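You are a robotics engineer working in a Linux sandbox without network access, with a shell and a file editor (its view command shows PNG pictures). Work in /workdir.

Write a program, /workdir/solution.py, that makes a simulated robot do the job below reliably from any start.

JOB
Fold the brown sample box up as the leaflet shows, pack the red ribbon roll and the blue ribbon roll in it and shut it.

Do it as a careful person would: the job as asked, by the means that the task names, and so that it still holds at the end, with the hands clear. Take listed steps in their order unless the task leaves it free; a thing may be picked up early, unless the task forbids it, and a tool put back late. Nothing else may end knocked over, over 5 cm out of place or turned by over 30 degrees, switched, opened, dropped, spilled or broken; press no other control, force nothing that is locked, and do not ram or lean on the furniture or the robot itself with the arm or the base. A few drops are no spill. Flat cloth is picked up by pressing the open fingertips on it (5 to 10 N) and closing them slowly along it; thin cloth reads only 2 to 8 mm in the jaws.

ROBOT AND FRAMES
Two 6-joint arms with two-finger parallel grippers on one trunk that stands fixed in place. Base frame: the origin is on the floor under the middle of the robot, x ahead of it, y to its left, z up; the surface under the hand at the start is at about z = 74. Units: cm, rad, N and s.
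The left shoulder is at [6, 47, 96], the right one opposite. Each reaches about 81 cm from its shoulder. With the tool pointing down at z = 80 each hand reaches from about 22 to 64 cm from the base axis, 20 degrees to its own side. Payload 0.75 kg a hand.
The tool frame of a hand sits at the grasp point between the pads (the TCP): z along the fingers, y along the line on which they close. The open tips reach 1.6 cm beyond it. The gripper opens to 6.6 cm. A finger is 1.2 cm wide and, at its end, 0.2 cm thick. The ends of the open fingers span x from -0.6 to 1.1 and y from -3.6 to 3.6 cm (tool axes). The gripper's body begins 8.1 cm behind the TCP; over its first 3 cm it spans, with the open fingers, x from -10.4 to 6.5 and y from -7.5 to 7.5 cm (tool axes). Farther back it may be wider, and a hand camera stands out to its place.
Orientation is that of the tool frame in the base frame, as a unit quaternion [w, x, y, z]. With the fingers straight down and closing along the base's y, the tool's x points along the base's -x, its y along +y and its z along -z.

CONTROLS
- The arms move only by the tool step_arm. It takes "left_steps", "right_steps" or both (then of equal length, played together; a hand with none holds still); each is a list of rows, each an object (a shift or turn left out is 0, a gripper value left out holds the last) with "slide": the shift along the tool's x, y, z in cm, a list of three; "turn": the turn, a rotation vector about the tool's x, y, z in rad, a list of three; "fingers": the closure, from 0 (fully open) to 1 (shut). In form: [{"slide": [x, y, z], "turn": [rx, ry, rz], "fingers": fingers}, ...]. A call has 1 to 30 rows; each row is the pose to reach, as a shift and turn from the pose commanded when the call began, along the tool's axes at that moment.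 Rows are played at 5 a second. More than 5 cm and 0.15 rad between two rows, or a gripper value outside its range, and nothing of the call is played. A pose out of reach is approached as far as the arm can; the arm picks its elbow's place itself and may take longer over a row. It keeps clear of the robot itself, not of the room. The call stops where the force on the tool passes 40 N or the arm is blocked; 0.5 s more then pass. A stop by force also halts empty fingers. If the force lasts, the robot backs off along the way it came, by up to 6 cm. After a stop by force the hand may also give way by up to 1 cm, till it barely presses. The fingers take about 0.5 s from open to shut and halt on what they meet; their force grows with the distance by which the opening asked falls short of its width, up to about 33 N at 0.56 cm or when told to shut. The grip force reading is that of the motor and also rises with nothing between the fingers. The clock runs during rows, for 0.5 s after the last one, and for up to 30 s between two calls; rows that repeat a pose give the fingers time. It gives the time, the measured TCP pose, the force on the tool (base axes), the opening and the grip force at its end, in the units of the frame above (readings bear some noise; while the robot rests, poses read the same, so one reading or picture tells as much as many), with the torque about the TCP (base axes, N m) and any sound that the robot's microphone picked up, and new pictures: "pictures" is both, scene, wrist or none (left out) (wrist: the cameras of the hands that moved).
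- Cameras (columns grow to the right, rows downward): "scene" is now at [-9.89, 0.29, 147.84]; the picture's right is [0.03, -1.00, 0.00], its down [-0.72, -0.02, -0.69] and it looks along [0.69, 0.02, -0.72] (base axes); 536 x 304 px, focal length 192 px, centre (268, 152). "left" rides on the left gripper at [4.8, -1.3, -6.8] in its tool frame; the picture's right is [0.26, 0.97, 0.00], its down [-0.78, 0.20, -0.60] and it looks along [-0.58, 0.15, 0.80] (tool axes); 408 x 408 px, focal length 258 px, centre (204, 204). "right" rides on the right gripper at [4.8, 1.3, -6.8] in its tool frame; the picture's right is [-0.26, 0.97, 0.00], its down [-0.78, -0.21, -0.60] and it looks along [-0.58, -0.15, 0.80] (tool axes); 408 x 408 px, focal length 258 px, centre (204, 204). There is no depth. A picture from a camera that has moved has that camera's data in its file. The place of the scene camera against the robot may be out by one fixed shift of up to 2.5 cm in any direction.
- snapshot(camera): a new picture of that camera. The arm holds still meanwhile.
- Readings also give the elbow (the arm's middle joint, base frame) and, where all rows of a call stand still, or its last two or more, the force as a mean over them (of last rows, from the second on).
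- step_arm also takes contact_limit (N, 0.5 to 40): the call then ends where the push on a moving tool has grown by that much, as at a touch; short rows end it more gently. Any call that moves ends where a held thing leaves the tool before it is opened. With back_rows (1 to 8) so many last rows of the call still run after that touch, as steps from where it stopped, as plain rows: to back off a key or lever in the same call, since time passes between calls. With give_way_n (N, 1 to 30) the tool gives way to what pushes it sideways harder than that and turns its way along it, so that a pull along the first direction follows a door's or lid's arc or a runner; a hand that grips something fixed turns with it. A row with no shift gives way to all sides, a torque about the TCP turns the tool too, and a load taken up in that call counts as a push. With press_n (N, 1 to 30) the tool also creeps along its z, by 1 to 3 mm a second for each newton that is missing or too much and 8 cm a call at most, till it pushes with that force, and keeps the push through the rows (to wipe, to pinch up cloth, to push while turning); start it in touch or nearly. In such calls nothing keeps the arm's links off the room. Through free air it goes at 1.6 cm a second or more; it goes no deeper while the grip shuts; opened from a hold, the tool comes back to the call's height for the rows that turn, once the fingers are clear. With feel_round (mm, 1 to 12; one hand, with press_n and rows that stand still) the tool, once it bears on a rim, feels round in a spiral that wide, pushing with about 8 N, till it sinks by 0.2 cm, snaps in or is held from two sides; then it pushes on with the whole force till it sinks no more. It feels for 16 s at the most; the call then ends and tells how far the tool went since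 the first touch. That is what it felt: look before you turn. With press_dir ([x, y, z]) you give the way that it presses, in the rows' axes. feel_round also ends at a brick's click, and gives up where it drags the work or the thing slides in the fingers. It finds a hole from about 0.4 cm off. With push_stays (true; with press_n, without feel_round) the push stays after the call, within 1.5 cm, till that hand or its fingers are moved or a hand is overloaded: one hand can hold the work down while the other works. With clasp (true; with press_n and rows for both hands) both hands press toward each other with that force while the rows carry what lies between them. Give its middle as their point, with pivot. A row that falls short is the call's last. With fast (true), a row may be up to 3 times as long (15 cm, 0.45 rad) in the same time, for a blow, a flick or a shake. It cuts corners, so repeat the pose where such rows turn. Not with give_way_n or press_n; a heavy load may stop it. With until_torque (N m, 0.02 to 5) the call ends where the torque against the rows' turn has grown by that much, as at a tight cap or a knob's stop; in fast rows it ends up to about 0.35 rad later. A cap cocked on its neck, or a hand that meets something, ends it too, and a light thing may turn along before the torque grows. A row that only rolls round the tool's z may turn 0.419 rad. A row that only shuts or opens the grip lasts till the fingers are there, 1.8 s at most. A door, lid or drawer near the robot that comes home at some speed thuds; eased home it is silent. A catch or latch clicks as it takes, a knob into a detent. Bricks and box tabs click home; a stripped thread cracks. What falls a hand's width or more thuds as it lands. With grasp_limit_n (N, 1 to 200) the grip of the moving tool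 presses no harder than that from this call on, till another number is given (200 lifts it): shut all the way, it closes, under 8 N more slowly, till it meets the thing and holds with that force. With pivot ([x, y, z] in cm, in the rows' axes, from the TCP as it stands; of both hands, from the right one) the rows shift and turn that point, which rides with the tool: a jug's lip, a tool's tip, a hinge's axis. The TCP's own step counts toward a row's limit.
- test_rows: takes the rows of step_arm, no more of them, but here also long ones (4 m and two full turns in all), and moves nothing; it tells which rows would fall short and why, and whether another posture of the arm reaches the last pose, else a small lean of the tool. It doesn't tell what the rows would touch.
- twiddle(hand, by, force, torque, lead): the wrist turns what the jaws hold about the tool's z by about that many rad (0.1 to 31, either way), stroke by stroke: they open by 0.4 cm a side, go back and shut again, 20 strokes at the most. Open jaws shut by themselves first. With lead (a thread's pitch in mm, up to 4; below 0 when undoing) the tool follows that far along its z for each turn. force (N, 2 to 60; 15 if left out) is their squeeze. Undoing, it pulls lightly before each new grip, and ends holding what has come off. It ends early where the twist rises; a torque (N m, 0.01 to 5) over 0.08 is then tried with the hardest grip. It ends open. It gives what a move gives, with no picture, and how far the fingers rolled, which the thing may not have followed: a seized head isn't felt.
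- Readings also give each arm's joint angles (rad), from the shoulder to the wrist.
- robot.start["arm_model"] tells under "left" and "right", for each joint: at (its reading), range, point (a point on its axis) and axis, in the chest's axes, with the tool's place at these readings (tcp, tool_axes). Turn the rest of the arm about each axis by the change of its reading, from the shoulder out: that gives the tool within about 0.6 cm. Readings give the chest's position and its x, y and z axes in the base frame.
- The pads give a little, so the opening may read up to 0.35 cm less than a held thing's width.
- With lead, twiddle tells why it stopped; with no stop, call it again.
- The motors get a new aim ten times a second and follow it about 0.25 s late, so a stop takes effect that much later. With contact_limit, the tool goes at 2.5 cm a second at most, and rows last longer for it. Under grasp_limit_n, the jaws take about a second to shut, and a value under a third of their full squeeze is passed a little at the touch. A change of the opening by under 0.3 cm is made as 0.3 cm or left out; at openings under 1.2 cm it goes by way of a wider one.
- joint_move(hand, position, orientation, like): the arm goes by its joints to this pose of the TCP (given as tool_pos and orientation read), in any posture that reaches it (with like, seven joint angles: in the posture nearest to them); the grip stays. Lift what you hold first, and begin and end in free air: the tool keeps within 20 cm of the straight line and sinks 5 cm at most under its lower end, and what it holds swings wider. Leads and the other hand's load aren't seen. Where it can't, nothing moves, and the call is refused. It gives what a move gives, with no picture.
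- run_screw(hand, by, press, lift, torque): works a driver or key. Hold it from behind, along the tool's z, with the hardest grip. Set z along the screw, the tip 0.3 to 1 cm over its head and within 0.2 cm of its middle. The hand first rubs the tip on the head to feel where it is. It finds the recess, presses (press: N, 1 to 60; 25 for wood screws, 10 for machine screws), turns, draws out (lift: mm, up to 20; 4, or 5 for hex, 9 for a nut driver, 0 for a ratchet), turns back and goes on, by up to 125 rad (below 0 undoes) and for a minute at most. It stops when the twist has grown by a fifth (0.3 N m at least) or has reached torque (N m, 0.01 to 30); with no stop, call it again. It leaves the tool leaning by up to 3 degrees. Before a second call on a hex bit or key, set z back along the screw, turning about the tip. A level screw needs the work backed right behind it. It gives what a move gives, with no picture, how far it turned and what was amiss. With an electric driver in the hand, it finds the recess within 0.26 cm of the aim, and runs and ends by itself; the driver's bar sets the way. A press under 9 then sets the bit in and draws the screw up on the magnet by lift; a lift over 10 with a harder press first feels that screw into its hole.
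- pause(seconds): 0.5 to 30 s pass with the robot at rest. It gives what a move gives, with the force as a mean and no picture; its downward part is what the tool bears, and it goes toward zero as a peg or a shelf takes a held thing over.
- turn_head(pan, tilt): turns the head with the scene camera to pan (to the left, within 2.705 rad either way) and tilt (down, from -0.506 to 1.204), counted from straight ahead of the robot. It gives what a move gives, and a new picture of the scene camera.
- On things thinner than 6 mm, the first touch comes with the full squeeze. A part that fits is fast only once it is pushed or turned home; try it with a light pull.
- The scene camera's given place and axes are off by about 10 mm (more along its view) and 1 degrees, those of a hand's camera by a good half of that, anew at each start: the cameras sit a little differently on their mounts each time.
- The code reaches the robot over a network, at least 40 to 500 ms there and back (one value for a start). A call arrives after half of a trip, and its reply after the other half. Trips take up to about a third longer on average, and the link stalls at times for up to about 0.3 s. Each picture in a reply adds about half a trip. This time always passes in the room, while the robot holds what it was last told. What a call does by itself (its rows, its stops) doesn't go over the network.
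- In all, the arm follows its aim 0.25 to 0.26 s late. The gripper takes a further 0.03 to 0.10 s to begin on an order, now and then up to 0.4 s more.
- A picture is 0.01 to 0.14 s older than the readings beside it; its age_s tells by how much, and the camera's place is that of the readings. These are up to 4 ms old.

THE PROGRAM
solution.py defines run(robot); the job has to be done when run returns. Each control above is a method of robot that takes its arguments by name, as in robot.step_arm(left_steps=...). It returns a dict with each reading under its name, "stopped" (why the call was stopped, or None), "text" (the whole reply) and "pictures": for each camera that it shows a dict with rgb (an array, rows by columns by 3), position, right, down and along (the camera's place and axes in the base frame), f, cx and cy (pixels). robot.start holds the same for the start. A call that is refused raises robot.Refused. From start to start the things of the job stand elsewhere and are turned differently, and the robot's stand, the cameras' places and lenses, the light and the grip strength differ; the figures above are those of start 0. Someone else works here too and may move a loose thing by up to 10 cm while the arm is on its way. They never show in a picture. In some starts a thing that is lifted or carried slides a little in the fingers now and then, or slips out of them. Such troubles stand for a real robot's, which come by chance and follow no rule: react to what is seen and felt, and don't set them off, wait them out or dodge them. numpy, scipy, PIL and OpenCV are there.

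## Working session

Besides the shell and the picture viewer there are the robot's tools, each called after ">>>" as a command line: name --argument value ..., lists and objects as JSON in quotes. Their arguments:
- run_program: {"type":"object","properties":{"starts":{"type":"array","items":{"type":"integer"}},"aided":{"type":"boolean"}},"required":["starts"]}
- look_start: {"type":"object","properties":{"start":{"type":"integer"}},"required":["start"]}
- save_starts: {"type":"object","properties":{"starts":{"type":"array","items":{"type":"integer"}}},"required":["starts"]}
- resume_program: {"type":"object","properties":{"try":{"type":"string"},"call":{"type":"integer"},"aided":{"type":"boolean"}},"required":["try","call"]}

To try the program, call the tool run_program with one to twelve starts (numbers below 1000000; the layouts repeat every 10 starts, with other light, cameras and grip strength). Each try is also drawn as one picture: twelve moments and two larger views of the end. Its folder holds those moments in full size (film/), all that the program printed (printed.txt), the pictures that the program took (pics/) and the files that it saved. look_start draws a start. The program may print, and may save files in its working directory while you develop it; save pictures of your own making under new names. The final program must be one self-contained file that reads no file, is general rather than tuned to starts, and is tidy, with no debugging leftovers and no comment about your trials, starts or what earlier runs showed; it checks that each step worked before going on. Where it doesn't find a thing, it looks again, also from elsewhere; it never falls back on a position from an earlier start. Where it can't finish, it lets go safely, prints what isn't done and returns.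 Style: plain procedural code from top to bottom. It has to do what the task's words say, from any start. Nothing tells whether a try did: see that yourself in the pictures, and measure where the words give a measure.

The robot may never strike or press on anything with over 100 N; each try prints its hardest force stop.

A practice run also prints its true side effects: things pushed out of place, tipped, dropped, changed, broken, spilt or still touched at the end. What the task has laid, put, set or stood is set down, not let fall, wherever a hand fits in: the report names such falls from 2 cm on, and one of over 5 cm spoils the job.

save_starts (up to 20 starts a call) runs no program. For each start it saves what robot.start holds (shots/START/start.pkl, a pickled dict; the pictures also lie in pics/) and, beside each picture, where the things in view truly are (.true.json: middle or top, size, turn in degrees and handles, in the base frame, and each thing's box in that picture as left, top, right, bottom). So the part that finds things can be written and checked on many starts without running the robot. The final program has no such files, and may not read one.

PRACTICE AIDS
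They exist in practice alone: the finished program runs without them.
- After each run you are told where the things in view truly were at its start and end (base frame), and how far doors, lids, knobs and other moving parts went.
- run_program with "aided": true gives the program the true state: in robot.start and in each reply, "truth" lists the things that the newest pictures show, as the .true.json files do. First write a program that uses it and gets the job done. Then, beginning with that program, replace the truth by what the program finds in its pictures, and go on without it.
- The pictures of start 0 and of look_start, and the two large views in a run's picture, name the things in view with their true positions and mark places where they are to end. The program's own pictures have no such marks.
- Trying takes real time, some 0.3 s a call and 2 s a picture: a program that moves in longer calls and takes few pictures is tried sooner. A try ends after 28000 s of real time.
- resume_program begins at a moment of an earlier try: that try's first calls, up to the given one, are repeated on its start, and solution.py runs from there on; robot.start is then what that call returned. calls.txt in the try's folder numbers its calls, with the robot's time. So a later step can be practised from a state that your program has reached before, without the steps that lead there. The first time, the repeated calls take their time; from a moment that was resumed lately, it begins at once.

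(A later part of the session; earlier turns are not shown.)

View /workdir/v/chk_087.png

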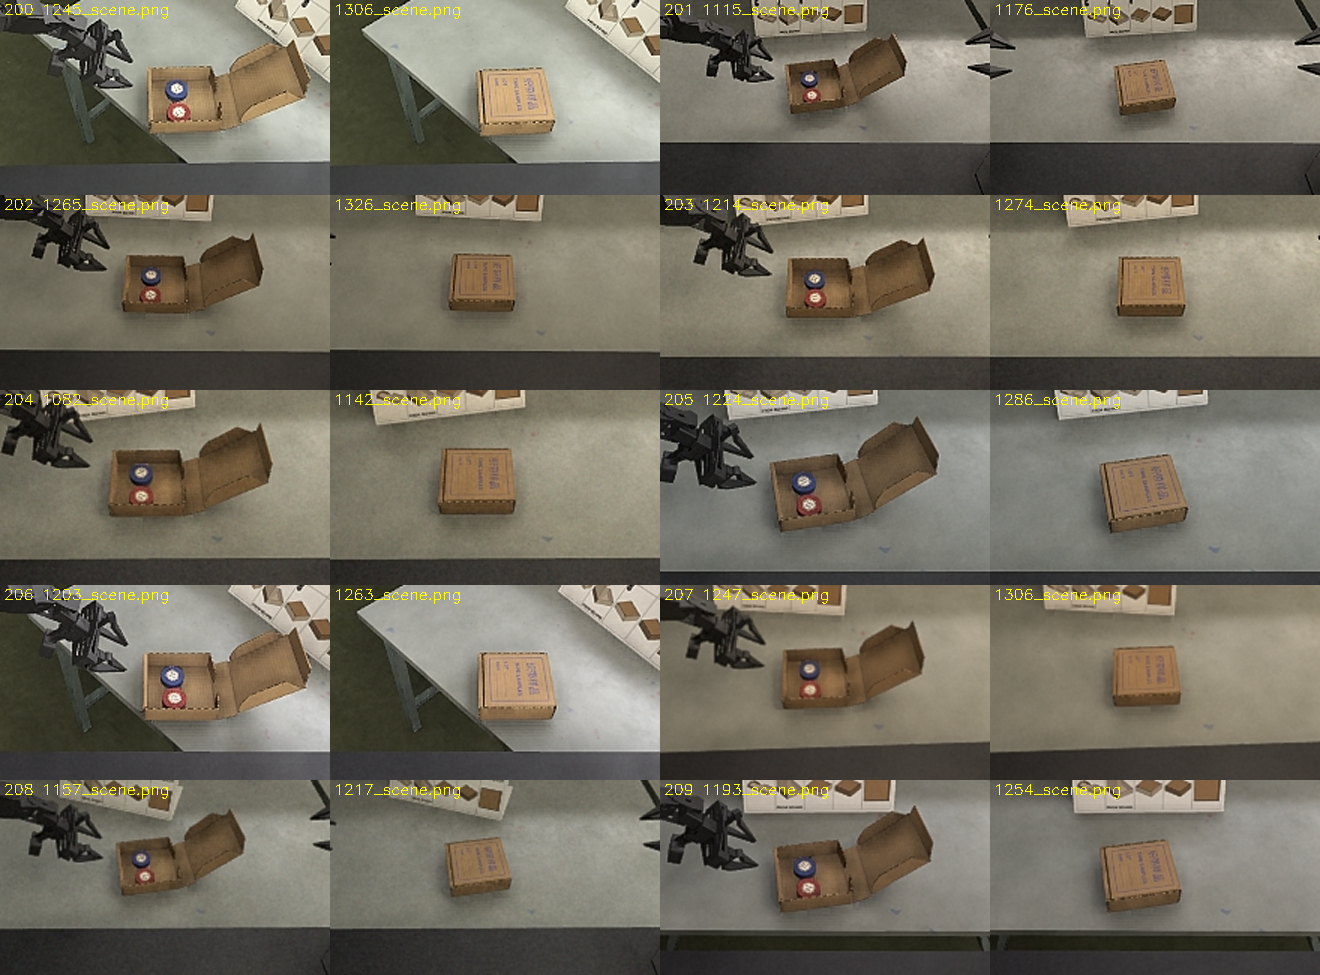

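```bash
cd /workdir; ls v | grep -i -E "leaf|lf" | head; ls pics | head
```

```text
(no output)
```

>>> run_program --starts '[4210,4211,4212,4213,4214,4215,4216,4217,4218,4219]'

```text
start 4210: the program ran to its end; ended at 2021 s after 1343 calls; force stops 1, the hardest at 40 N; side effects: none; picture: runs/088_start4210/film.png
truly, at the start (base frame, cm): brown sample box middle [32.7, -18.6, 74.1], turned 151.0 degrees; ribbon roll middle [52.2, 0.3, 74.9], turned -117.0 degrees; brown sample box inside top [32.6, -18.7, 74.3], turned 151.0 degrees; ribbon roll middle [56.9, -10.1, 74.9], turned -171.0 degrees; brown sample box left side middle [41.5, -23.5, 74.1], turned to -0.0 degrees (shut 90.0, open 0.0); brown sample box left back ear middle [36.4, -32.7, 74.1], turned to 0.0 degrees (shut 90.0, open 0.0); box leaflet middle [60.8, -47.5, 87.3], turned -147.0 degrees; brown sample box back wall middle [27.5, -27.9, 74.1], turned to -0.0 degrees (shut 90.0, open 0.0); brown sample box left front ear middle [46.7, -14.1, 74.1], turned to -0.0 degrees (shut 90.0, open 0.0); brown sample box left lid wing middle [30.5, -41.4, 74.1], turned to 0.0 degrees (shut 90.0, open 0.0); brown sample box front wall middle [37.8, -9.3, 74.1], turned to -0.0 degrees (shut 90.0, open 0.0); brown sample box lid middle [22.7, -36.7, 74.1], turned to 0.0 degrees (shut 90.0, open 0.0); brown sample box wall top middle [39.2, -6.8, 74.1], turned to -0.0 degrees (shut 90.0, open 0.0); brown sample box right side middle [23.8, -13.7, 74.1], turned to -0.0 degrees (shut 90.0, open 0.0); brown sample box inner wall middle [40.5, -4.4, 74.1], turned to 0.0 degrees (shut 90.0, open 0.0); brown sample box right front ear middle [29.0, -4.3, 74.1], turned to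 -0.0 degrees (shut 90.0, open 0.0)
truly, at the end (base frame, cm): brown sample box back wall middle [39.6, -15.5, 76.6], turned to 87.4 degrees (shut 90.0, open 0.0); box leaflet middle [60.8, -47.5, 87.3], turned -147.0 degrees; brown sample box lid middle [40.5, -8.0, 79.1], turned to 92.5 degrees (shut 90.0, open 0.0); brown sample box right lid wing middle [33.5, -6.8, 77.2], turned to 95.1 degrees (shut 90.0, open 0.0); brown sample box right side middle [32.9, -6.4, 76.6], turned to 89.3 degrees (shut 90.0, open 0.0); brown sample box wall top middle [41.4, 0.5, 79.1], turned to 87.0 degrees (shut 90.0, open 0.0); brown sample box front wall middle [41.5, 0.9, 76.6], turned to 89.5 degrees (shut 90.0, open 0.0); brown sample box left side middle [48.2, -8.2, 76.6], turned to 89.3 degrees (shut 90.0, open 0.0); brown sample box lid flap middle [41.4, -0.2, 77.1], turned to 85.9 degrees (shut 90.0, open 0.0)
truly, parts that move: brown sample box left side turns from 90 (shut) to 0 (open) degrees: -0 at the start, -0 to 143.1 on the way, 89.3 at the end; brown sample box left back ear turns from 90 (shut) to 0 (open) degrees: 0 at the start, -18.6 to 155.6 on the way, 89.6 at the end; brown sample box back wall turns from 90 (shut) to 0 (open) degrees: -0 at the start, -0.8 to 90.5 on the way, 87.4 at the end; brown sample box left front ear turns from 90 (shut) to 0 (open) degrees: -0 at the start, -18.7 to 162.3 on the way, 89.9 at the end; brown sample box left lid wing turns from 90 (shut) to 0 (open) degrees: 0 at the start, 0 to 166.9 on the way, 92.9 at the end; brown sample box front wall turns from 90 (shut) to 0 (open) degrees: -0 at the start, -0.4 to 91.9 on the way, 89.5 at the end; brown sample box lid turns from 90 (shut) to 0 (open) degrees: 0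 at the start, -0.5 to 92.7 on the way, 92.5 at the end; brown sample box wall top turns from 90 (shut) to 0 (open) degrees: -0 at the start, -3.6 to 93.9 on the way, 87 at the end
The box is folded, packed and shut.

start 4211: the program ran to its end; ended at 1849 s after 1183 calls; force stops 1, the hardest at 40 N; side effects: none; picture: runs/088_start4211/film.png
truly, at the start (base frame, cm): brown sample box middle [45.9, 3.9, 74.1], turned -178.0 degrees; ribbon roll middle [35.3, 30.0, 74.9], turned -91.0 degrees; brown sample box inside top [45.9, 3.8, 74.3], turned -178.0 degrees; ribbon roll middle [47.2, 32.2, 74.9], turned -73.0 degrees; brown sample box inner wall middle [45.3, 20.1, 74.1], turned to 0.0 degrees (shut 90.0, open 0.0); brown sample box right front ear middle [35.4, 14.3, 74.1], turned to -0.0 degrees (shut 90.0, open 0.0); brown sample box wall top middle [45.4, 17.3, 74.1], turned to -0.0 degrees (shut 90.0, open 0.0); brown sample box right side middle [35.8, 3.5, 74.1], turned to -0.0 degrees (shut 90.0, open 0.0); brown sample box front wall middle [45.5, 14.6, 74.1], turned to -0.0 degrees (shut 90.0, open 0.0); brown sample box right back ear middle [36.3, -7.0, 74.1], turned to 0.0 degrees (shut 90.0, open 0.0); brown sample box back wall middle [46.4, -6.7, 74.1], turned to -0.0 degrees (shut 90.0, open 0.0); brown sample box left front ear middle [55.6, 15.1, 74.1], turned to -0.0 degrees (shut 90.0, open 0.0); brown sample box right lid wing middle [37.7, -17.5, 74.1], turned to 0.0 degrees (shut 90.0, open 0.0); brown sample box lid middle [46.8, -16.8, 74.1], turned to 0.0 degrees (shut 90.0, open 0.0); brown sample box left side middle [56.0, 4.4, 74.1], turned to -0.0 degrees (shut 90.0, open 0.0); brown sample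 box left back ear middle [56.5, -6.2, 74.1], turned to 0.0 degrees (shut 90.0, open 0.0)
truly, at the end (base frame, cm): brown sample box middle [39.7, -0.7, 74.1], turned 178.0 degrees; brown sample box wall top middle [40.0, 7.2, 79.1], turned to 88.7 degrees (shut 90.0, open 0.0); brown sample box front wall middle [40.0, 7.5, 76.6], turned to 89.4 degrees (shut 90.0, open 0.0); brown sample box inner wall middle [40.0, 6.8, 76.6], turned to 91.0 degrees (shut 90.0, open 0.0); brown sample box lid flap middle [40.0, 6.4, 76.9], turned to 86.2 degrees (shut 90.0, open 0.0); brown sample box right back ear middle [34.5, -8.3, 76.6], turned to 89.4 degrees (shut 90.0, open 0.0); brown sample box back wall middle [39.4, -8.9, 76.6], turned to 87.5 degrees (shut 90.0, open 0.0); brown sample box right side middle [32.1, -0.4, 76.6], turned to 89.3 degrees (shut 90.0, open 0.0); brown sample box right lid wing middle [32.6, -0.8, 77.1], turned to 93.6 degrees (shut 90.0, open 0.0); brown sample box lid middle [39.7, -1.4, 79.0], turned to 93.0 degrees (shut 90.0, open 0.0); brown sample box left side middle [47.4, -1.0, 76.6], turned to 89.3 degrees (shut 90.0, open 0.0)
truly, parts that move: brown sample box inner wall turns from 90 (shut) to 0 (open) degrees: 0 at the start, -0.3 to 123.9 on the way, 91 at the end; brown sample box right front ear turns from 90 (shut) to 0 (open) degrees: -0 at the start, -27.9 to 163.7 on the way, 89.6 at the end; brown sample box wall top turns from 90 (shut) to 0 (open) degrees: -0 at the start, -3.3 to 93.8 on the way, 88.7 at the end; brown sample box right side turns from 90 (shut) to 0 (open) degrees: -0 at the start, -0 to 146.8 on the way, 89.3 at the end; brown sample box front wall turns from 90 (shut) to 0 (open) degrees: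 -0 at the start, -0.7 to 92.1 on the way, 89.4 at the end; brown sample box right back ear turns from 90 (shut) to 0 (open) degrees: 0 at the start, -27.9 to 153.3 on the way, 89.4 at the end; brown sample box back wall turns from 90 (shut) to 0 (open) degrees: -0 at the start, -0.5 to 90.5 on the way, 87.5 at the end; brown sample box left front ear turns from 90 (shut) to 0 (open) degrees: -0 at the start, -16.2 to 164.1 on the way, 89.6 at the end
The box is folded, packed and shut.

start 4212: the program ran to its end; ended at 1743 s after 1112 calls; force stops 0; side effects: none; picture: runs/088_start4212/film.png
truly, at the start (base frame, cm): brown sample box middle [46.4, 2.5, 74.1], turned 176.0 degrees; ribbon roll middle [32.7, 29.4, 74.9], turned -111.0 degrees; brown sample box inside top [46.4, 2.3, 74.3], turned 176.0 degrees; ribbon roll middle [57.8, 28.4, 74.9], turned -101.0 degrees; brown sample box inner wall middle [47.6, 18.6, 74.1], turned to 0.0 degrees (shut 90.0, open 0.0); brown sample box right front ear middle [37.2, 14.0, 74.1], turned to -0.0 degrees (shut 90.0, open 0.0); brown sample box wall top middle [47.4, 15.9, 74.1], turned to -0.0 degrees (shut 90.0, open 0.0); brown sample box front wall middle [47.2, 13.1, 74.1], turned to -0.0 degrees (shut 90.0, open 0.0); brown sample box left front ear middle [57.3, 12.5, 74.1], turned to -0.0 degrees (shut 90.0, open 0.0); brown sample box right side middle [36.3, 3.3, 74.1], turned to -0.0 degrees (shut 90.0, open 0.0); brown sample box lid flap middle [44.1, -27.8, 74.1], turned to 0.0 degrees (shut 90.0, open 0.0); brown sample box left side middle [56.5, 1.7, 74.1], turned to -0.0 degrees (shut 90.0, open 0.0)
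truly, at the end (base frame, cm): brown sample box middle [40.5, -0.5, 74.1], turned 179.0 degrees; brown sample box wall top middle [40.7, 7.4, 79.1], turned to 89.0 degrees (shut 90.0, open 0.0); brown sample box right front ear middle [35.9, 7.5, 76.6], turned to 89.6 degrees (shut 90.0, open 0.0); brown sample box front wall middle [40.7, 7.7, 76.6], turned to 89.5 degrees (shut 90.0, open 0.0); brown sample box inner wall middle [40.7, 7.0, 76.6], turned to 91.2 degrees (shut 90.0, open 0.0); brown sample box lid flap middle [40.6, 6.6, 77.0], turned to 85.7 degrees (shut 90.0, open 0.0); brown sample box right back ear middle [35.3, -8.2, 76.6], turned to 89.4 degrees (shut 90.0, open 0.0); brown sample box back wall middle [40.3, -8.7, 76.6], turned to 87.5 degrees (shut 90.0, open 0.0); brown sample box right side middle [32.8, -0.3, 76.6], turned to 89.3 degrees (shut 90.0, open 0.0); brown sample box lid middle [40.5, -1.2, 79.0], turned to 92.9 degrees (shut 90.0, open 0.0); brown sample box left side middle [48.1, -0.7, 76.6], turned to 89.3 degrees (shut 90.0, open 0.0)
truly, parts that move: brown sample box inner wall turns from 90 (shut) to 0 (open) degrees: 0 at the start, -0.1 to 122.2 on the way, 91.2 at the end; brown sample box right front ear turns from 90 (shut) to 0 (open) degrees: -0 at the start, -24 to 164.5 on the way, 89.6 at the end; brown sample box wall top turns from 90 (shut) to 0 (open) degrees: -0 at the start, -3.3 to 90.5 on the way, 89 at the end; brown sample box front wall turns from 90 (shut) to 0 (open) degrees: -0 at the start, -0.3 to 92.1 on the way, 89.5 at the end; brown sample box left front ear turns from 90 (shut) to 0 (open) degrees: -0 at the start, -16.4 to 160.6 on the way, 89.6 at the end; brown sample box right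 side turns from 90 (shut) to 0 (open) degrees: -0 at the start, -0 to 145 on the way, 89.3 at the end; brown sample box lid flap turns from 90 (shut) to 0 (open) degrees: 0 at the start, 0 to 117.7 on the way, 85.7 at the end; brown sample box left side turns from 90 (shut) to 0 (open) degrees: -0 at the start, -0 to 142.1 on the way, 89.3 at the end
The box is folded, packed and shut.

start 4213: the program ran to its end; ended at 1599 s after 1028 calls; force stops 1, the hardest at 40 N; side effects: none; picture: runs/088_start4213/film.png
truly, at the start (base frame, cm): brown sample box middle [41.5, 4.2, 74.1], turned 144.0 degrees; ribbon roll middle [35.3, 28.0, 74.9], turned -72.0 degrees; brown sample box inside top [41.4, 4.0, 74.3], turned 144.0 degrees; ribbon roll middle [50.6, 28.4, 74.9], turned -91.0 degrees; brown sample box back wall middle [35.2, -4.4, 74.1], turned to -0.0 degrees (shut 90.0, open 0.0); brown sample box right back ear middle [27.1, 1.6, 74.1], turned to 0.0 degrees (shut 90.0, open 0.0); brown sample box lid middle [29.3, -12.6, 74.1], turned to 0.0 degrees (shut 90.0, open 0.0); brown sample box left back ear middle [43.4, -10.3, 74.1], turned to 0.0 degrees (shut 90.0, open 0.0); brown sample box right lid wing middle [21.7, -7.5, 74.1], turned to 0.0 degrees (shut 90.0, open 0.0); brown sample box right side middle [33.3, 10.1, 74.1], turned to -0.0 degrees (shut 90.0, open 0.0); brown sample box left lid wing middle [36.4, -18.2, 74.1], turned to 0.0 degrees (shut 90.0, open 0.0); brown sample box left side middle [49.7, -1.8, 74.1], turned to -0.0 degrees (shut 90.0, open 0.0); brown sample box lid flap middle [23.6, -20.4, 74.1], turned to 0.0 degrees (shut 90.0, open 0.0); brown sample box front wall middle [47.8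, 12.8, 74.1], turned to -0.0 degrees (shut 90.0, open 0.0); brown sample box right front ear middle [39.7, 18.8, 74.1], turned to -0.0 degrees (shut 90.0, open 0.0); brown sample box wall top middle [49.4, 15.0, 74.1], turned to -0.0 degrees (shut 90.0, open 0.0)
truly, at the end (base frame, cm): brown sample box middle [35.6, 0.5, 74.1], turned -173.0 degrees; brown sample box wall top middle [34.7, 8.3, 79.1], turned to 88.5 degrees (shut 90.0, open 0.0); brown sample box front wall middle [34.7, 8.6, 76.6], turned to 89.5 degrees (shut 90.0, open 0.0); brown sample box inner wall middle [34.7, 7.9, 76.6], turned to 91.8 degrees (shut 90.0, open 0.0); brown sample box right front ear middle [30.0, 7.7, 76.6], turned to 89.6 degrees (shut 90.0, open 0.0); brown sample box lid middle [35.7, -0.2, 78.9], turned to 93.0 degrees (shut 90.0, open 0.0); brown sample box back wall middle [36.6, -7.7, 76.6], turned to 88.2 degrees (shut 90.0, open 0.0); brown sample box left side middle [43.3, 1.4, 76.6], turned to 89.4 degrees (shut 90.0, open 0.0); brown sample box right side middle [28.0, -0.4, 76.6], turned to 89.4 degrees (shut 90.0, open 0.0)
truly, parts that move: brown sample box back wall turns from 90 (shut) to 0 (open) degrees: -0 at the start, -1.9 to 90.5 on the way, 88.2 at the end; brown sample box right back ear turns from 90 (shut) to 0 (open) degrees: 0 at the start, -23.2 to 154.1 on the way, 89.7 at the end; brown sample box lid turns from 90 (shut) to 0 (open) degrees: 0 at the start, -0.9 to 93 on the way, 93 at the end; brown sample box left back ear turns from 90 (shut) to 0 (open) degrees: 0 at the start, -10.1 to 152.1 on the way, 89.7 at the end; brown sample box right lid wing turns from 90 (shut) to 0 (open) degrees: 0 at the start, 0 to 168.4 on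 the way, 94.8 at the end; brown sample box right side turns from 90 (shut) to 0 (open) degrees: -0 at the start, -0 to 144.7 on the way, 89.4 at the end; brown sample box left lid wing turns from 90 (shut) to 0 (open) degrees: 0 at the start, 0 to 167.1 on the way, 93.4 at the end; brown sample box left side turns from 90 (shut) to 0 (open) degrees: -0 at the start, -0 to 139.4 on the way, 89.4 at the end
The box is folded, packed and shut.

start 4214: the program ran to its end; ended at 1971 s after 1246 calls; force stops 8, the hardest at 40 N; side effects: none; picture: runs/088_start4214/film.png
truly, at the start (base frame, cm): brown sample box middle [43.5, 1.9, 74.1], turned -166.0 degrees; ribbon roll middle [35.5, 33.8, 74.9], turned -105.0 degrees; brown sample box inside top [43.5, 1.7, 74.3], turned -166.0 degrees; ribbon roll middle [50.9, 31.0, 74.9], turned -119.0 degrees; brown sample box right side middle [33.7, -0.7, 74.1], turned to -0.0 degrees (shut 90.0, open 0.0); brown sample box right back ear middle [36.3, -10.9, 74.1], turned to 0.0 degrees (shut 90.0, open 0.0); brown sample box right front ear middle [31.0, 9.8, 74.1], turned to -0.0 degrees (shut 90.0, open 0.0); brown sample box inner wall middle [39.4, 17.5, 74.1], turned to 0.0 degrees (shut 90.0, open 0.0); brown sample box back wall middle [46.1, -8.4, 74.1], turned to -0.0 degrees (shut 90.0, open 0.0); brown sample box front wall middle [40.8, 12.2, 74.1], turned to -0.0 degrees (shut 90.0, open 0.0); brown sample box wall top middle [40.1, 14.9, 74.1], turned to -0.0 degrees (shut 90.0, open 0.0); brown sample box right lid wing middle [39.9, -20.8, 74.1], turned to 0.0 degrees (shut 90.0, open 0.0); brown sample box left front ear middle [50.6, 14.8, 74.1], turned to -0.0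 degrees (shut 90.0, open 0.0); brown sample box lid middle [48.6, -18.2, 74.1], turned to 0.0 degrees (shut 90.0, open 0.0); brown sample box left side middle [53.3, 4.4, 74.1], turned to -0.0 degrees (shut 90.0, open 0.0); brown sample box left back ear middle [55.9, -5.9, 74.1], turned to 0.0 degrees (shut 90.0, open 0.0)
truly, at the end (base frame, cm): brown sample box wall top middle [38.5, 7.7, 79.1], turned to 88.4 degrees (shut 90.0, open 0.0); brown sample box front wall middle [38.5, 8.1, 76.6], turned to 89.4 degrees (shut 90.0, open 0.0); brown sample box inner wall middle [38.6, 7.4, 76.6], turned to 91.4 degrees (shut 90.0, open 0.0); brown sample box lid flap middle [38.7, 7.0, 76.9], turned to 86.0 degrees (shut 90.0, open 0.0); brown sample box back wall middle [41.5, -8.1, 76.6], turned to 87.5 degrees (shut 90.0, open 0.0); brown sample box lid middle [40.1, -0.7, 79.0], turned to 93.0 degrees (shut 90.0, open 0.0); brown sample box right side middle [32.4, -1.4, 76.6], turned to 89.3 degrees (shut 90.0, open 0.0); brown sample box right lid wing middle [33.1, -1.7, 77.1], turned to 93.9 degrees (shut 90.0, open 0.0); brown sample box left side middle [47.5, 1.5, 76.6], turned to 89.3 degrees (shut 90.0, open 0.0)
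truly, parts that move: brown sample box right side turns from 90 (shut) to 0 (open) degrees: -0 at the start, -0 to 142.2 on the way, 89.3 at the end; brown sample box right back ear turns from 90 (shut) to 0 (open) degrees: 0 at the start, -16.3 to 151.5 on the way, 89.7 at the end; brown sample box right front ear turns from 90 (shut) to 0 (open) degrees: -0 at the start, -16.4 to 170.6 on the way, 89.6 at the end; brown sample box inner wall turns from 90 (shut) to 0 (open) degrees: 0 at the start, -0.2 to 121.7 on the way, 91.4 at the end; brown sample box back wall turns from 90 (shut) to 0 (open) degrees: -0 at the start, -1.6 to 90.5 on the way, 87.5 at the end; brown sample box front wall turns from 90 (shut) to 0 (open) degrees: -0 at the start, -0.3 to 92.3 on the way, 89.4 at the end; brown sample box wall top turns from 90 (shut) to 0 (open) degrees: -0 at the start, -3.1 to 93.9 on the way, 88.4 at the end; brown sample box right lid wing turns from 90 (shut) to 0 (open) degrees: 0 at the start, 0 to 168.5 on the way, 93.9 at the end
The box is folded, packed and shut.

start 4215: the program ran to its end; ended at 1858 s after 1184 calls; force stops 0; side effects: none; picture: runs/088_start4215/film.png
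truly, at the start (base frame, cm): brown sample box middle [46.3, -1.4, 74.1], turned -168.0 degrees; ribbon roll middle [42.6, 33.2, 74.9], turned -101.0 degrees; brown sample box inside top [46.4, -1.6, 74.3], turned -168.0 degrees; ribbon roll middle [51.7, 28.6, 74.9], turned -58.0 degrees; brown sample box right side middle [36.4, -3.6, 74.1], turned to -0.0 degrees (shut 90.0, open 0.0); brown sample box inner wall middle [42.9, 14.4, 74.1], turned to 0.0 degrees (shut 90.0, open 0.0); brown sample box right back ear middle [38.7, -13.9, 74.1], turned to 0.0 degrees (shut 90.0, open 0.0); brown sample box right front ear middle [34.2, 6.9, 74.1], turned to -0.0 degrees (shut 90.0, open 0.0); brown sample box wall top middle [43.5, 11.7, 74.1], turned to -0.0 degrees (shut 90.0, open 0.0); brown sample box left front ear middle [53.9, 11.2, 74.1], turned to -0.0 degrees (shut 90.0, open 0.0); brown sample box front wall middle [44.1, 8.9, 74.1], turned to -0.0 degrees (shut 90.0, open 0.0); brown sample box back wall middle [48.6, -11.8, 74.1], turned to -0.0 degrees (shut 90.0, open 0.0); brown sample box right lid wing middle [41.9, -23.9, 74.1], turned to 0.0 degrees (shut 90.0, open 0.0); brown sample box lid middle [50.7, -21.7, 74.1], turned to 0.0 degrees (shut 90.0, open 0.0); brown sample box left side middle [56.2, 0.7, 74.1], turned to -0.0 degrees (shut 90.0, open 0.0); brown sample box left back ear middle [58.4, -9.6, 74.1], turned to 0.0 degrees (shut 90.0, open 0.0)
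truly, at the end (base frame, cm): brown sample box middle [39.6, 0.3, 74.1], turned -180.0 degrees; brown sample box wall top middle [39.6, 8.1, 79.1], turned to 88.7 degrees (shut 90.0, open 0.0); brown sample box right front ear middle [34.8, 8.1, 76.6], turned to 89.6 degrees (shut 90.0, open 0.0); brown sample box front wall middle [39.6, 8.5, 76.6], turned to 89.4 degrees (shut 90.0, open 0.0); brown sample box inner wall middle [39.6, 7.8, 76.6], turned to 90.8 degrees (shut 90.0, open 0.0); brown sample box lid flap middle [39.6, 7.3, 76.9], turned to 86.4 degrees (shut 90.0, open 0.0); brown sample box right back ear middle [34.7, -7.6, 76.6], turned to 89.4 degrees (shut 90.0, open 0.0); brown sample box back wall middle [39.7, -8.0, 76.6], turned to 87.5 degrees (shut 90.0, open 0.0); brown sample box right side middle [31.9, 0.2, 76.6], turned to 89.3 degrees (shut 90.0, open 0.0); brown sample box right lid wing middle [32.6, -0.2, 77.1], turned to 93.9 degrees (shut 90.0, open 0.0); brown sample box lid middle [39.6, -0.4, 79.0], turned to 93.0 degrees (shut 90.0, open 0.0); brown sample box left side middle [47.3, 0.3, 76.6], turned to 89.3 degrees (shut 90.0, open 0.0)
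truly, parts that move: brown sample box right side turns from 90 (shut) to 0 (open) degrees: -0 at the start, -0 to 145.3 on the way, 89.3 at the end; brown sample box inner wall turns from 90 (shut) to 0 (open) degrees: 0 at the start, -0.2 to 121.4 on the way, 90.8 at the end; brown sample box right back ear turns from 90 (shut) to 0 (open) degrees: 0 at the start, -25 to 155.2 on the way, 89.4 at the end; brown sample box right front ear turns from 90 (shut) to 0 (open) degrees: -0 at the start, -25 to 167.9 on the way, 89.6 at the end; brown sample box wall top turns from 90 (shut) to 0 (open) degrees: -0 at the start, -3.4 to 93.8 on the way, 88.7 at the end; brown sample box left front ear turns from 90 (shut) to 0 (open) degrees: -0 at the start, -13 to 162.8 on the way, 89.6 at the end; brown sample box front wall turns from 90 (shut) to 0 (open) degrees: -0 at the start, -0.5 to 92.8 on the way, 89.4 at the end; brown sample box back wall turns from 90 (shut) to 0 (open) degrees: -0 at the start, -1.6 to 90.5 on the way, 87.5 at the end
The box is folded, packed and shut.

start 4216: the program ran to its end; ended at 2346 s after 1324 calls; force stops 4, the hardest at 40 N; side effects: none; picture: runs/088_start4216/film.png
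truly, at the start (base frame, cm): brown sample box middle [41.6, -20.1, 74.1], turned 130.0 degrees; ribbon roll middle [46.8, 2.8, 74.9], turned -171.0 degrees; brown sample box inside top [41.5, -20.2, 74.3], turned 130.0 degrees; ribbon roll middle [61.0, -5.5, 74.9], turned -121.0 degrees; brown sample box left back ear middle [40.1, -34.6, 74.1], turned to 0.0 degrees (shut 90.0, open 0.0); brown sample box left side middle [48.1, -27.8, 74.1], turned to -0.0 degrees (shut 90.0, open 0.0); brown sample box back wall middle [33.5, -27.0, 74.1], turned to -0.0 degrees (shut 90.0, open 0.0); box leaflet middle [61.7, -45.5, 87.3], turned -145.0 degrees; brown sample box left lid wing middle [31.5, -40.6, 74.1], turned to 0.0 degrees (shut 90.0, open 0.0); brown sample box left front ear middle [56.3, -20.8, 74.1], turned to -0.0 degrees (shut 90.0, open 0.0); brown sample box lid middle [25.8, -33.5, 74.1], turned to 0.0 degrees (shut 90.0, open 0.0); brown sample box front wall middle [49.7, -13.2, 74.1], turned to -0.0 degrees (shut 90.0, open 0.0); brown sample box right back ear middle [27.0, -19.2, 74.1], turned to 0.0 degrees (shut 90.0, open 0.0); brown sample box right side middle [35.0, -12.4, 74.1], turned to -0.0 degrees (shut 90.0, open 0.0); brown sample box wall top middle [51.8, -11.4, 74.1], turned to -0.0 degrees (shut 90.0, open 0.0); brown sample box right lid wing middle [19.7, -26.8, 74.1], turned to 0.0 degrees (shut 90.0, open 0.0)
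truly, at the end (base frame, cm): brown sample box middle [43.1, -2.6, 74.1], turned 177.0 degrees; box leaflet middle [61.7, -45.5, 87.3], turned -145.0 degrees; brown sample box wall top middle [43.5, 5.3, 79.1], turned to 89.0 degrees (shut 90.0, open 0.0); brown sample box right front ear middle [38.7, 5.5, 76.6], turned to 89.6 degrees (shut 90.0, open 0.0); brown sample box front wall middle [43.5, 5.6, 76.6], turned to 89.5 degrees (shut 90.0, open 0.0); brown sample box inner wall middle [43.4, 4.9, 76.6], turned to 91.2 degrees (shut 90.0, open 0.0); brown sample box lid flap middle [43.4, 4.5, 76.9], turned to 85.5 degrees (shut 90.0, open 0.0); brown sample box back wall middle [42.7, -10.8, 76.6], turned to 87.5 degrees (shut 90.0, open 0.0); brown sample box right side middle [35.4, -2.2, 76.6], turned to 89.3 degrees (shut 90.0, open 0.0); brown sample box right lid wing middle [36.1, -2.7, 77.1], turned to 95.5 degrees (shut 90.0, open 0.0); brown sample box lid middle [43.1, -3.3, 79.0], turned to 93.0 degrees (shut 90.0, open 0.0); brown sample box left side middle [50.8, -2.9, 76.6], turned to 89.3 degrees (shut 90.0, open 0.0)
truly, parts that move: brown sample box left back ear turns from 90 (shut) to 0 (open) degrees: 0 at the start, -16.6 to 150.5 on the way, 89.6 at the end; brown sample box left side turns from 90 (shut) to 0 (open) degrees: -0 at the start, -0 to 142.3 on the way, 89.3 at the end; brown sample box back wall turns from 90 (shut) to 0 (open) degrees: -0 at the start, -1 to 90.5 on the way, 87.5 at the end; brown sample box left lid wing turns from 90 (shut) to 0 (open) degrees: 0 at the start, 0 to 167.9 on the way, 95 at the end; brown sample box left front ear turns from 90 (shut) to 0 (open) degrees: -0 at the start, -16.7 to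 162.7 on the way, 89.6 at the end; brown sample box lid turns from 90 (shut) to 0 (open) degrees: 0 at the start, -0.4 to 93.1 on the way, 93 at the end; brown sample box front wall turns from 90 (shut) to 0 (open) degrees: -0 at the start, -0.4 to 90.8 on the way, 89.5 at the end; brown sample box right back ear turns from 90 (shut) to 0 (open) degrees: 0 at the start, -22.5 to 152.5 on the way, 89.6 at the end
The box is folded, packed and shut.

start 4217: the program ran to its end; ended at 2152 s after 1229 calls; force stops 3, the hardest at 40 N; side effects: none; picture: runs/088_start4217/film.png
truly, at the start (base frame, cm): brown sample box middle [44.5, -2.0, 74.1], turned -150.0 degrees; ribbon roll middle [39.6, 32.3, 74.9], turned -113.0 degrees; brown sample box inside top [44.6, -2.2, 74.3], turned -150.0 degrees; ribbon roll middle [56.7, 32.9, 74.9], turned -120.0 degrees; brown sample box right front ear middle [30.4, 2.2, 74.1], turned to -0.0 degrees (shut 90.0, open 0.0); brown sample box right side middle [35.8, -7.1, 74.1], turned to -0.0 degrees (shut 90.0, open 0.0); brown sample box front wall middle [39.2, 7.2, 74.1], turned to -0.0 degrees (shut 90.0, open 0.0); brown sample box wall top middle [37.8, 9.6, 74.1], turned to -0.0 degrees (shut 90.0, open 0.0); brown sample box inner wall middle [36.4, 12.0, 74.1], turned to 0.0 degrees (shut 90.0, open 0.0); brown sample box right back ear middle [41.1, -16.2, 74.1], turned to 0.0 degrees (shut 90.0, open 0.0); brown sample box left front ear middle [47.9, 12.4, 74.1], turned to -0.0 degrees (shut 90.0, open 0.0); brown sample box back wall middle [49.9, -11.2, 74.1], turned to -0.0 degrees (shut 90.0, open 0.0); brown sample box left side middle [53.3, 3.1, 74.1], turned to -0.0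 degrees (shut 90.0, open 0.0); brown sample box right lid wing middle [47.3, -24.8, 74.1], turned to 0.0 degrees (shut 90.0, open 0.0); brown sample box left back ear middle [58.6, -6.1, 74.1], turned to 0.0 degrees (shut 90.0, open 0.0); brown sample box lid middle [55.0, -19.9, 74.1], turned to 0.0 degrees (shut 90.0, open 0.0)
truly, at the end (base frame, cm): brown sample box wall top middle [38.8, 8.1, 79.1], turned to 87.5 degrees (shut 90.0, open 0.0); brown sample box front wall middle [38.7, 8.4, 76.6], turned to 89.4 degrees (shut 90.0, open 0.0); brown sample box inner wall middle [38.9, 7.7, 76.7], turned to 92.0 degrees (shut 90.0, open 0.0); brown sample box lid flap middle [38.9, 7.3, 76.9], turned to 86.4 degrees (shut 90.0, open 0.0); brown sample box back wall middle [41.9, -7.7, 76.6], turned to 87.5 degrees (shut 90.0, open 0.0); brown sample box lid middle [40.5, -0.3, 79.0], turned to 92.9 degrees (shut 90.0, open 0.0); brown sample box right side middle [32.8, -1.1, 76.6], turned to 89.3 degrees (shut 90.0, open 0.0); brown sample box right lid wing middle [33.4, -1.4, 77.1], turned to 91.5 degrees (shut 90.0, open 0.0); brown sample box left side middle [47.9, 1.9, 76.6], turned to 89.3 degrees (shut 90.0, open 0.0)
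truly, parts that move: brown sample box right front ear turns from 90 (shut) to 0 (open) degrees: -0 at the start, -16.4 to 166.2 on the way, 89.6 at the end; brown sample box right side turns from 90 (shut) to 0 (open) degrees: -0 at the start, -0 to 142.2 on the way, 89.3 at the end; brown sample box front wall turns from 90 (shut) to 0 (open) degrees: -0 at the start, -1.4 to 92.3 on the way, 89.4 at the end; brown sample box wall top turns from 90 (shut) to 0 (open) degrees: -0 at the start, -3.4 to 93.9 on the way, 87.5 at the end; brown sample box inner wall turns from 90 (shut) to 0 (open) degrees: 0 at the start, -0.2 to 124.1 on the way, 92 at the end; brown sample box right back ear turns from 90 (shut) to 0 (open) degrees: 0 at the start, -16.4 to 153.4 on the way, 89.4 at the end; brown sample box left front ear turns from 90 (shut) to 0 (open) degrees: -0 at the start, -20.5 to 161.7 on the way, 89.6 at the end; brown sample box back wall turns from 90 (shut) to 0 (open) degrees: -0 at the start, -0.6 to 90.5 on the way, 87.5 at the end
The box is folded, packed and shut.

start 4218: the program ran to its end; ended at 2105 s after 1153 calls; force stops 1, the hardest at 40 N; side effects: none; picture: runs/088_start4218/film.png
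truly, at the start (base frame, cm): brown sample box middle [41.0, 6.5, 74.1], turned 152.0 degrees; ribbon roll middle [36.6, 31.9, 74.9], turned -87.0 degrees; brown sample box inside top [41.0, 6.4, 74.3], turned 152.0 degrees; ribbon roll middle [45.5, 30.8, 74.9], turned -114.0 degrees; brown sample box right front ear middle [37.1, 20.7, 74.1], turned to -0.0 degrees (shut 90.0, open 0.0); brown sample box inner wall middle [48.6, 20.8, 74.1], turned to 0.0 degrees (shut 90.0, open 0.0); brown sample box wall top middle [47.3, 18.4, 74.1], turned to -0.0 degrees (shut 90.0, open 0.0); brown sample box front wall middle [46.0, 15.9, 74.1], turned to -0.0 degrees (shut 90.0, open 0.0); brown sample box right side middle [32.1, 11.2, 74.1], turned to -0.0 degrees (shut 90.0, open 0.0); brown sample box left front ear middle [55.0, 11.3, 74.1], turned to -0.0 degrees (shut 90.0, open 0.0); brown sample box right back ear middle [27.2, 1.9, 74.1], turned to 0.0 degrees (shut 90.0, open 0.0); brown sample box lid flap middle [26.9, -20.3, 74.1], turned to 0.0 degrees (shut 90.0, open 0.0)
truly, at the end (base frame, cm): brown sample box middle [40.5, -3.4, 74.1], turned -179.0 degrees; brown sample box wall top middle [40.4, 4.4, 79.1], turned to 88.6 degrees (shut 90.0, open 0.0); brown sample box right front ear middle [35.7, 4.4, 76.6], turned to 89.6 degrees (shut 90.0, open 0.0); brown sample box front wall middle [40.4, 4.8, 76.6], turned to 89.5 degrees (shut 90.0, open 0.0); brown sample box back wall middle [40.6, -11.7, 76.6], turned to 87.4 degrees (shut 90.0, open 0.0); brown sample box inner wall middle [40.4, 4.1, 76.6], turned to 91.6 degrees (shut 90.0, open 0.0); brown sample box lid flap middle [40.4, 3.6, 77.2], turned to 86.5 degrees (shut 90.0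, open 0.0); brown sample box lid middle [40.5, -4.1, 79.1], turned to 92.1 degrees (shut 90.0, open 0.0); brown sample box right lid wing middle [33.5, -3.9, 77.2], turned to 95.3 degrees (shut 90.0, open 0.0); brown sample box right side middle [32.8, -3.5, 76.6], turned to 89.2 degrees (shut 90.0, open 0.0); brown sample box left side middle [48.2, -3.4, 76.6], turned to 89.2 degrees (shut 90.0, open 0.0)
truly, parts that move: brown sample box right front ear turns from 90 (shut) to 0 (open) degrees: -0 at the start, -24.5 to 165.2 on the way, 89.6 at the end; brown sample box inner wall turns from 90 (shut) to 0 (open) degrees: 0 at the start, -0.1 to 123.7 on the way, 91.6 at the end; brown sample box wall top turns from 90 (shut) to 0 (open) degrees: -0 at the start, -3.4 to 93.9 on the way, 88.6 at the end; brown sample box front wall turns from 90 (shut) to 0 (open) degrees: -0 at the start, -0.3 to 90.9 on the way, 89.5 at the end; brown sample box right side turns from 90 (shut) to 0 (open) degrees: -0 at the start, -0 to 145.1 on the way, 89.2 at the end; brown sample box left front ear turns from 90 (shut) to 0 (open) degrees: -0 at the start, -12.6 to 163 on the way, 89.6 at the end; brown sample box right back ear turns from 90 (shut) to 0 (open) degrees: 0 at the start, -24.5 to 150.9 on the way, 89.6 at the end; brown sample box lid flap turns from 90 (shut) to 0 (open) degrees: 0 at the start, 0 to 137.4 on the way, 86.5 at the end
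The box is folded, packed and shut.

start 4219: the program ran to its end; ended at 2150 s after 1109 calls; force stops 0; side effects: none; picture: runs/088_start4219/film.png
truly, at the start (base frame, cm): brown sample box middle [39.8, 1.6, 74.1], turned 152.0 degrees; ribbon roll middle [46.2, 28.6, 74.9], turned -93.0 degrees; brown sample box inside top [39.7, 1.5, 74.3], turned 152.0 degrees; ribbon roll middle [58.6, 27.8, 74.9], turned -54.0 degrees; brown sample box right back ear middle [25.9, -2.8, 74.1], turned to 0.0 degrees (shut 90.0, open 0.0); brown sample box inner wall middle [47.5, 15.8, 74.1], turned to -0.0 degrees (shut 90.0, open 0.0); brown sample box right side middle [30.9, 6.5, 74.1], turned to -0.0 degrees (shut 90.0, open 0.0); brown sample box back wall middle [34.7, -7.7, 74.1], turned to -0.0 degrees (shut 90.0, open 0.0); brown sample box right front ear middle [36.0, 15.9, 74.1], turned to -0.0 degrees (shut 90.0, open 0.0); brown sample box wall top middle [46.2, 13.4, 74.1], turned to -0.0 degrees (shut 90.0, open 0.0); brown sample box right lid wing middle [21.8, -12.5, 74.1], turned to 0.0 degrees (shut 90.0, open 0.0); brown sample box front wall middle [44.9, 11.0, 74.1], turned to -0.0 degrees (shut 90.0, open 0.0); brown sample box lid middle [29.9, -16.6, 74.1], turned to 0.0 degrees (shut 90.0, open 0.0); brown sample box left back ear middle [43.6, -12.5, 74.1], turned to 0.0 degrees (shut 90.0, open 0.0); brown sample box left side middle [48.7, -3.2, 74.1], turned to -0.0 degrees (shut 90.0, open 0.0); brown sample box left lid wing middle [37.7, -21.2, 74.1], turned to 0.0 degrees (shut 90.0, open 0.0)
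truly, at the end (base frame, cm): brown sample box wall top middle [37.9, 5.8, 79.1], turned to 87.7 degrees (shut 90.0, open 0.0); brown sample box front wall middle [37.9, 6.1, 76.6], turned to 89.4 degrees (shut 90.0, open 0.0); brown sample box inner wall middle [38.0, 5.4, 76.7], turned to 91.5 degrees (shut 90.0, open 0.0); brown sample box lid flap middle [38.1, 5.0, 76.7], turned to 85.9 degrees (shut 90.0, open 0.0); brown sample box back wall middle [40.6, -10.1, 76.6], turned to 87.5 degrees (shut 90.0, open 0.0); brown sample box lid middle [39.4, -2.6, 78.9], turned to 93.9 degrees (shut 90.0, open 0.0); brown sample box right side middle [31.7, -3.2, 76.6], turned to 89.4 degrees (shut 90.0, open 0.0); brown sample box right lid wing middle [32.4, -3.5, 77.0], turned to 95.2 degrees (shut 90.0, open 0.0); brown sample box left side middle [46.8, -0.7, 76.6], turned to 89.4 degrees (shut 90.0, open 0.0)
truly, parts that move: brown sample box right back ear turns from 90 (shut) to 0 (open) degrees: 0 at the start, -12.5 to 150.1 on the way, 89.6 at the end; brown sample box inner wall turns from 90 (shut) to 0 (open) degrees: -0 at the start, -0.1 to 120.6 on the way, 91.5 at the end; brown sample box right side turns from 90 (shut) to 0 (open) degrees: -0 at the start, -0 to 140.6 on the way, 89.4 at the end; brown sample box back wall turns from 90 (shut) to 0 (open) degrees: -0 at the start, -1.3 to 90.5 on the way, 87.5 at the end; brown sample box right front ear turns from 90 (shut) to 0 (open) degrees: -0 at the start, -12.6 to 166 on the way, 89.6 at the end; brown sample box wall top turns from 90 (shut) to 0 (open) degrees: -0 at the start, -3.2 to 91.2 on the way, 87.7 at the end; brown sample box right lid wing turns from 90 (shut) to 0 (open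) degrees: 0 at the start, 0 to 168.8 on the way, 95.2 at the end; brown sample box front wall turns from 90 (shut) to 0 (open) degrees: -0 at the start, -0.4 to 91.9 on the way, 89.4 at the end
The box is folded, packed and shut.
```

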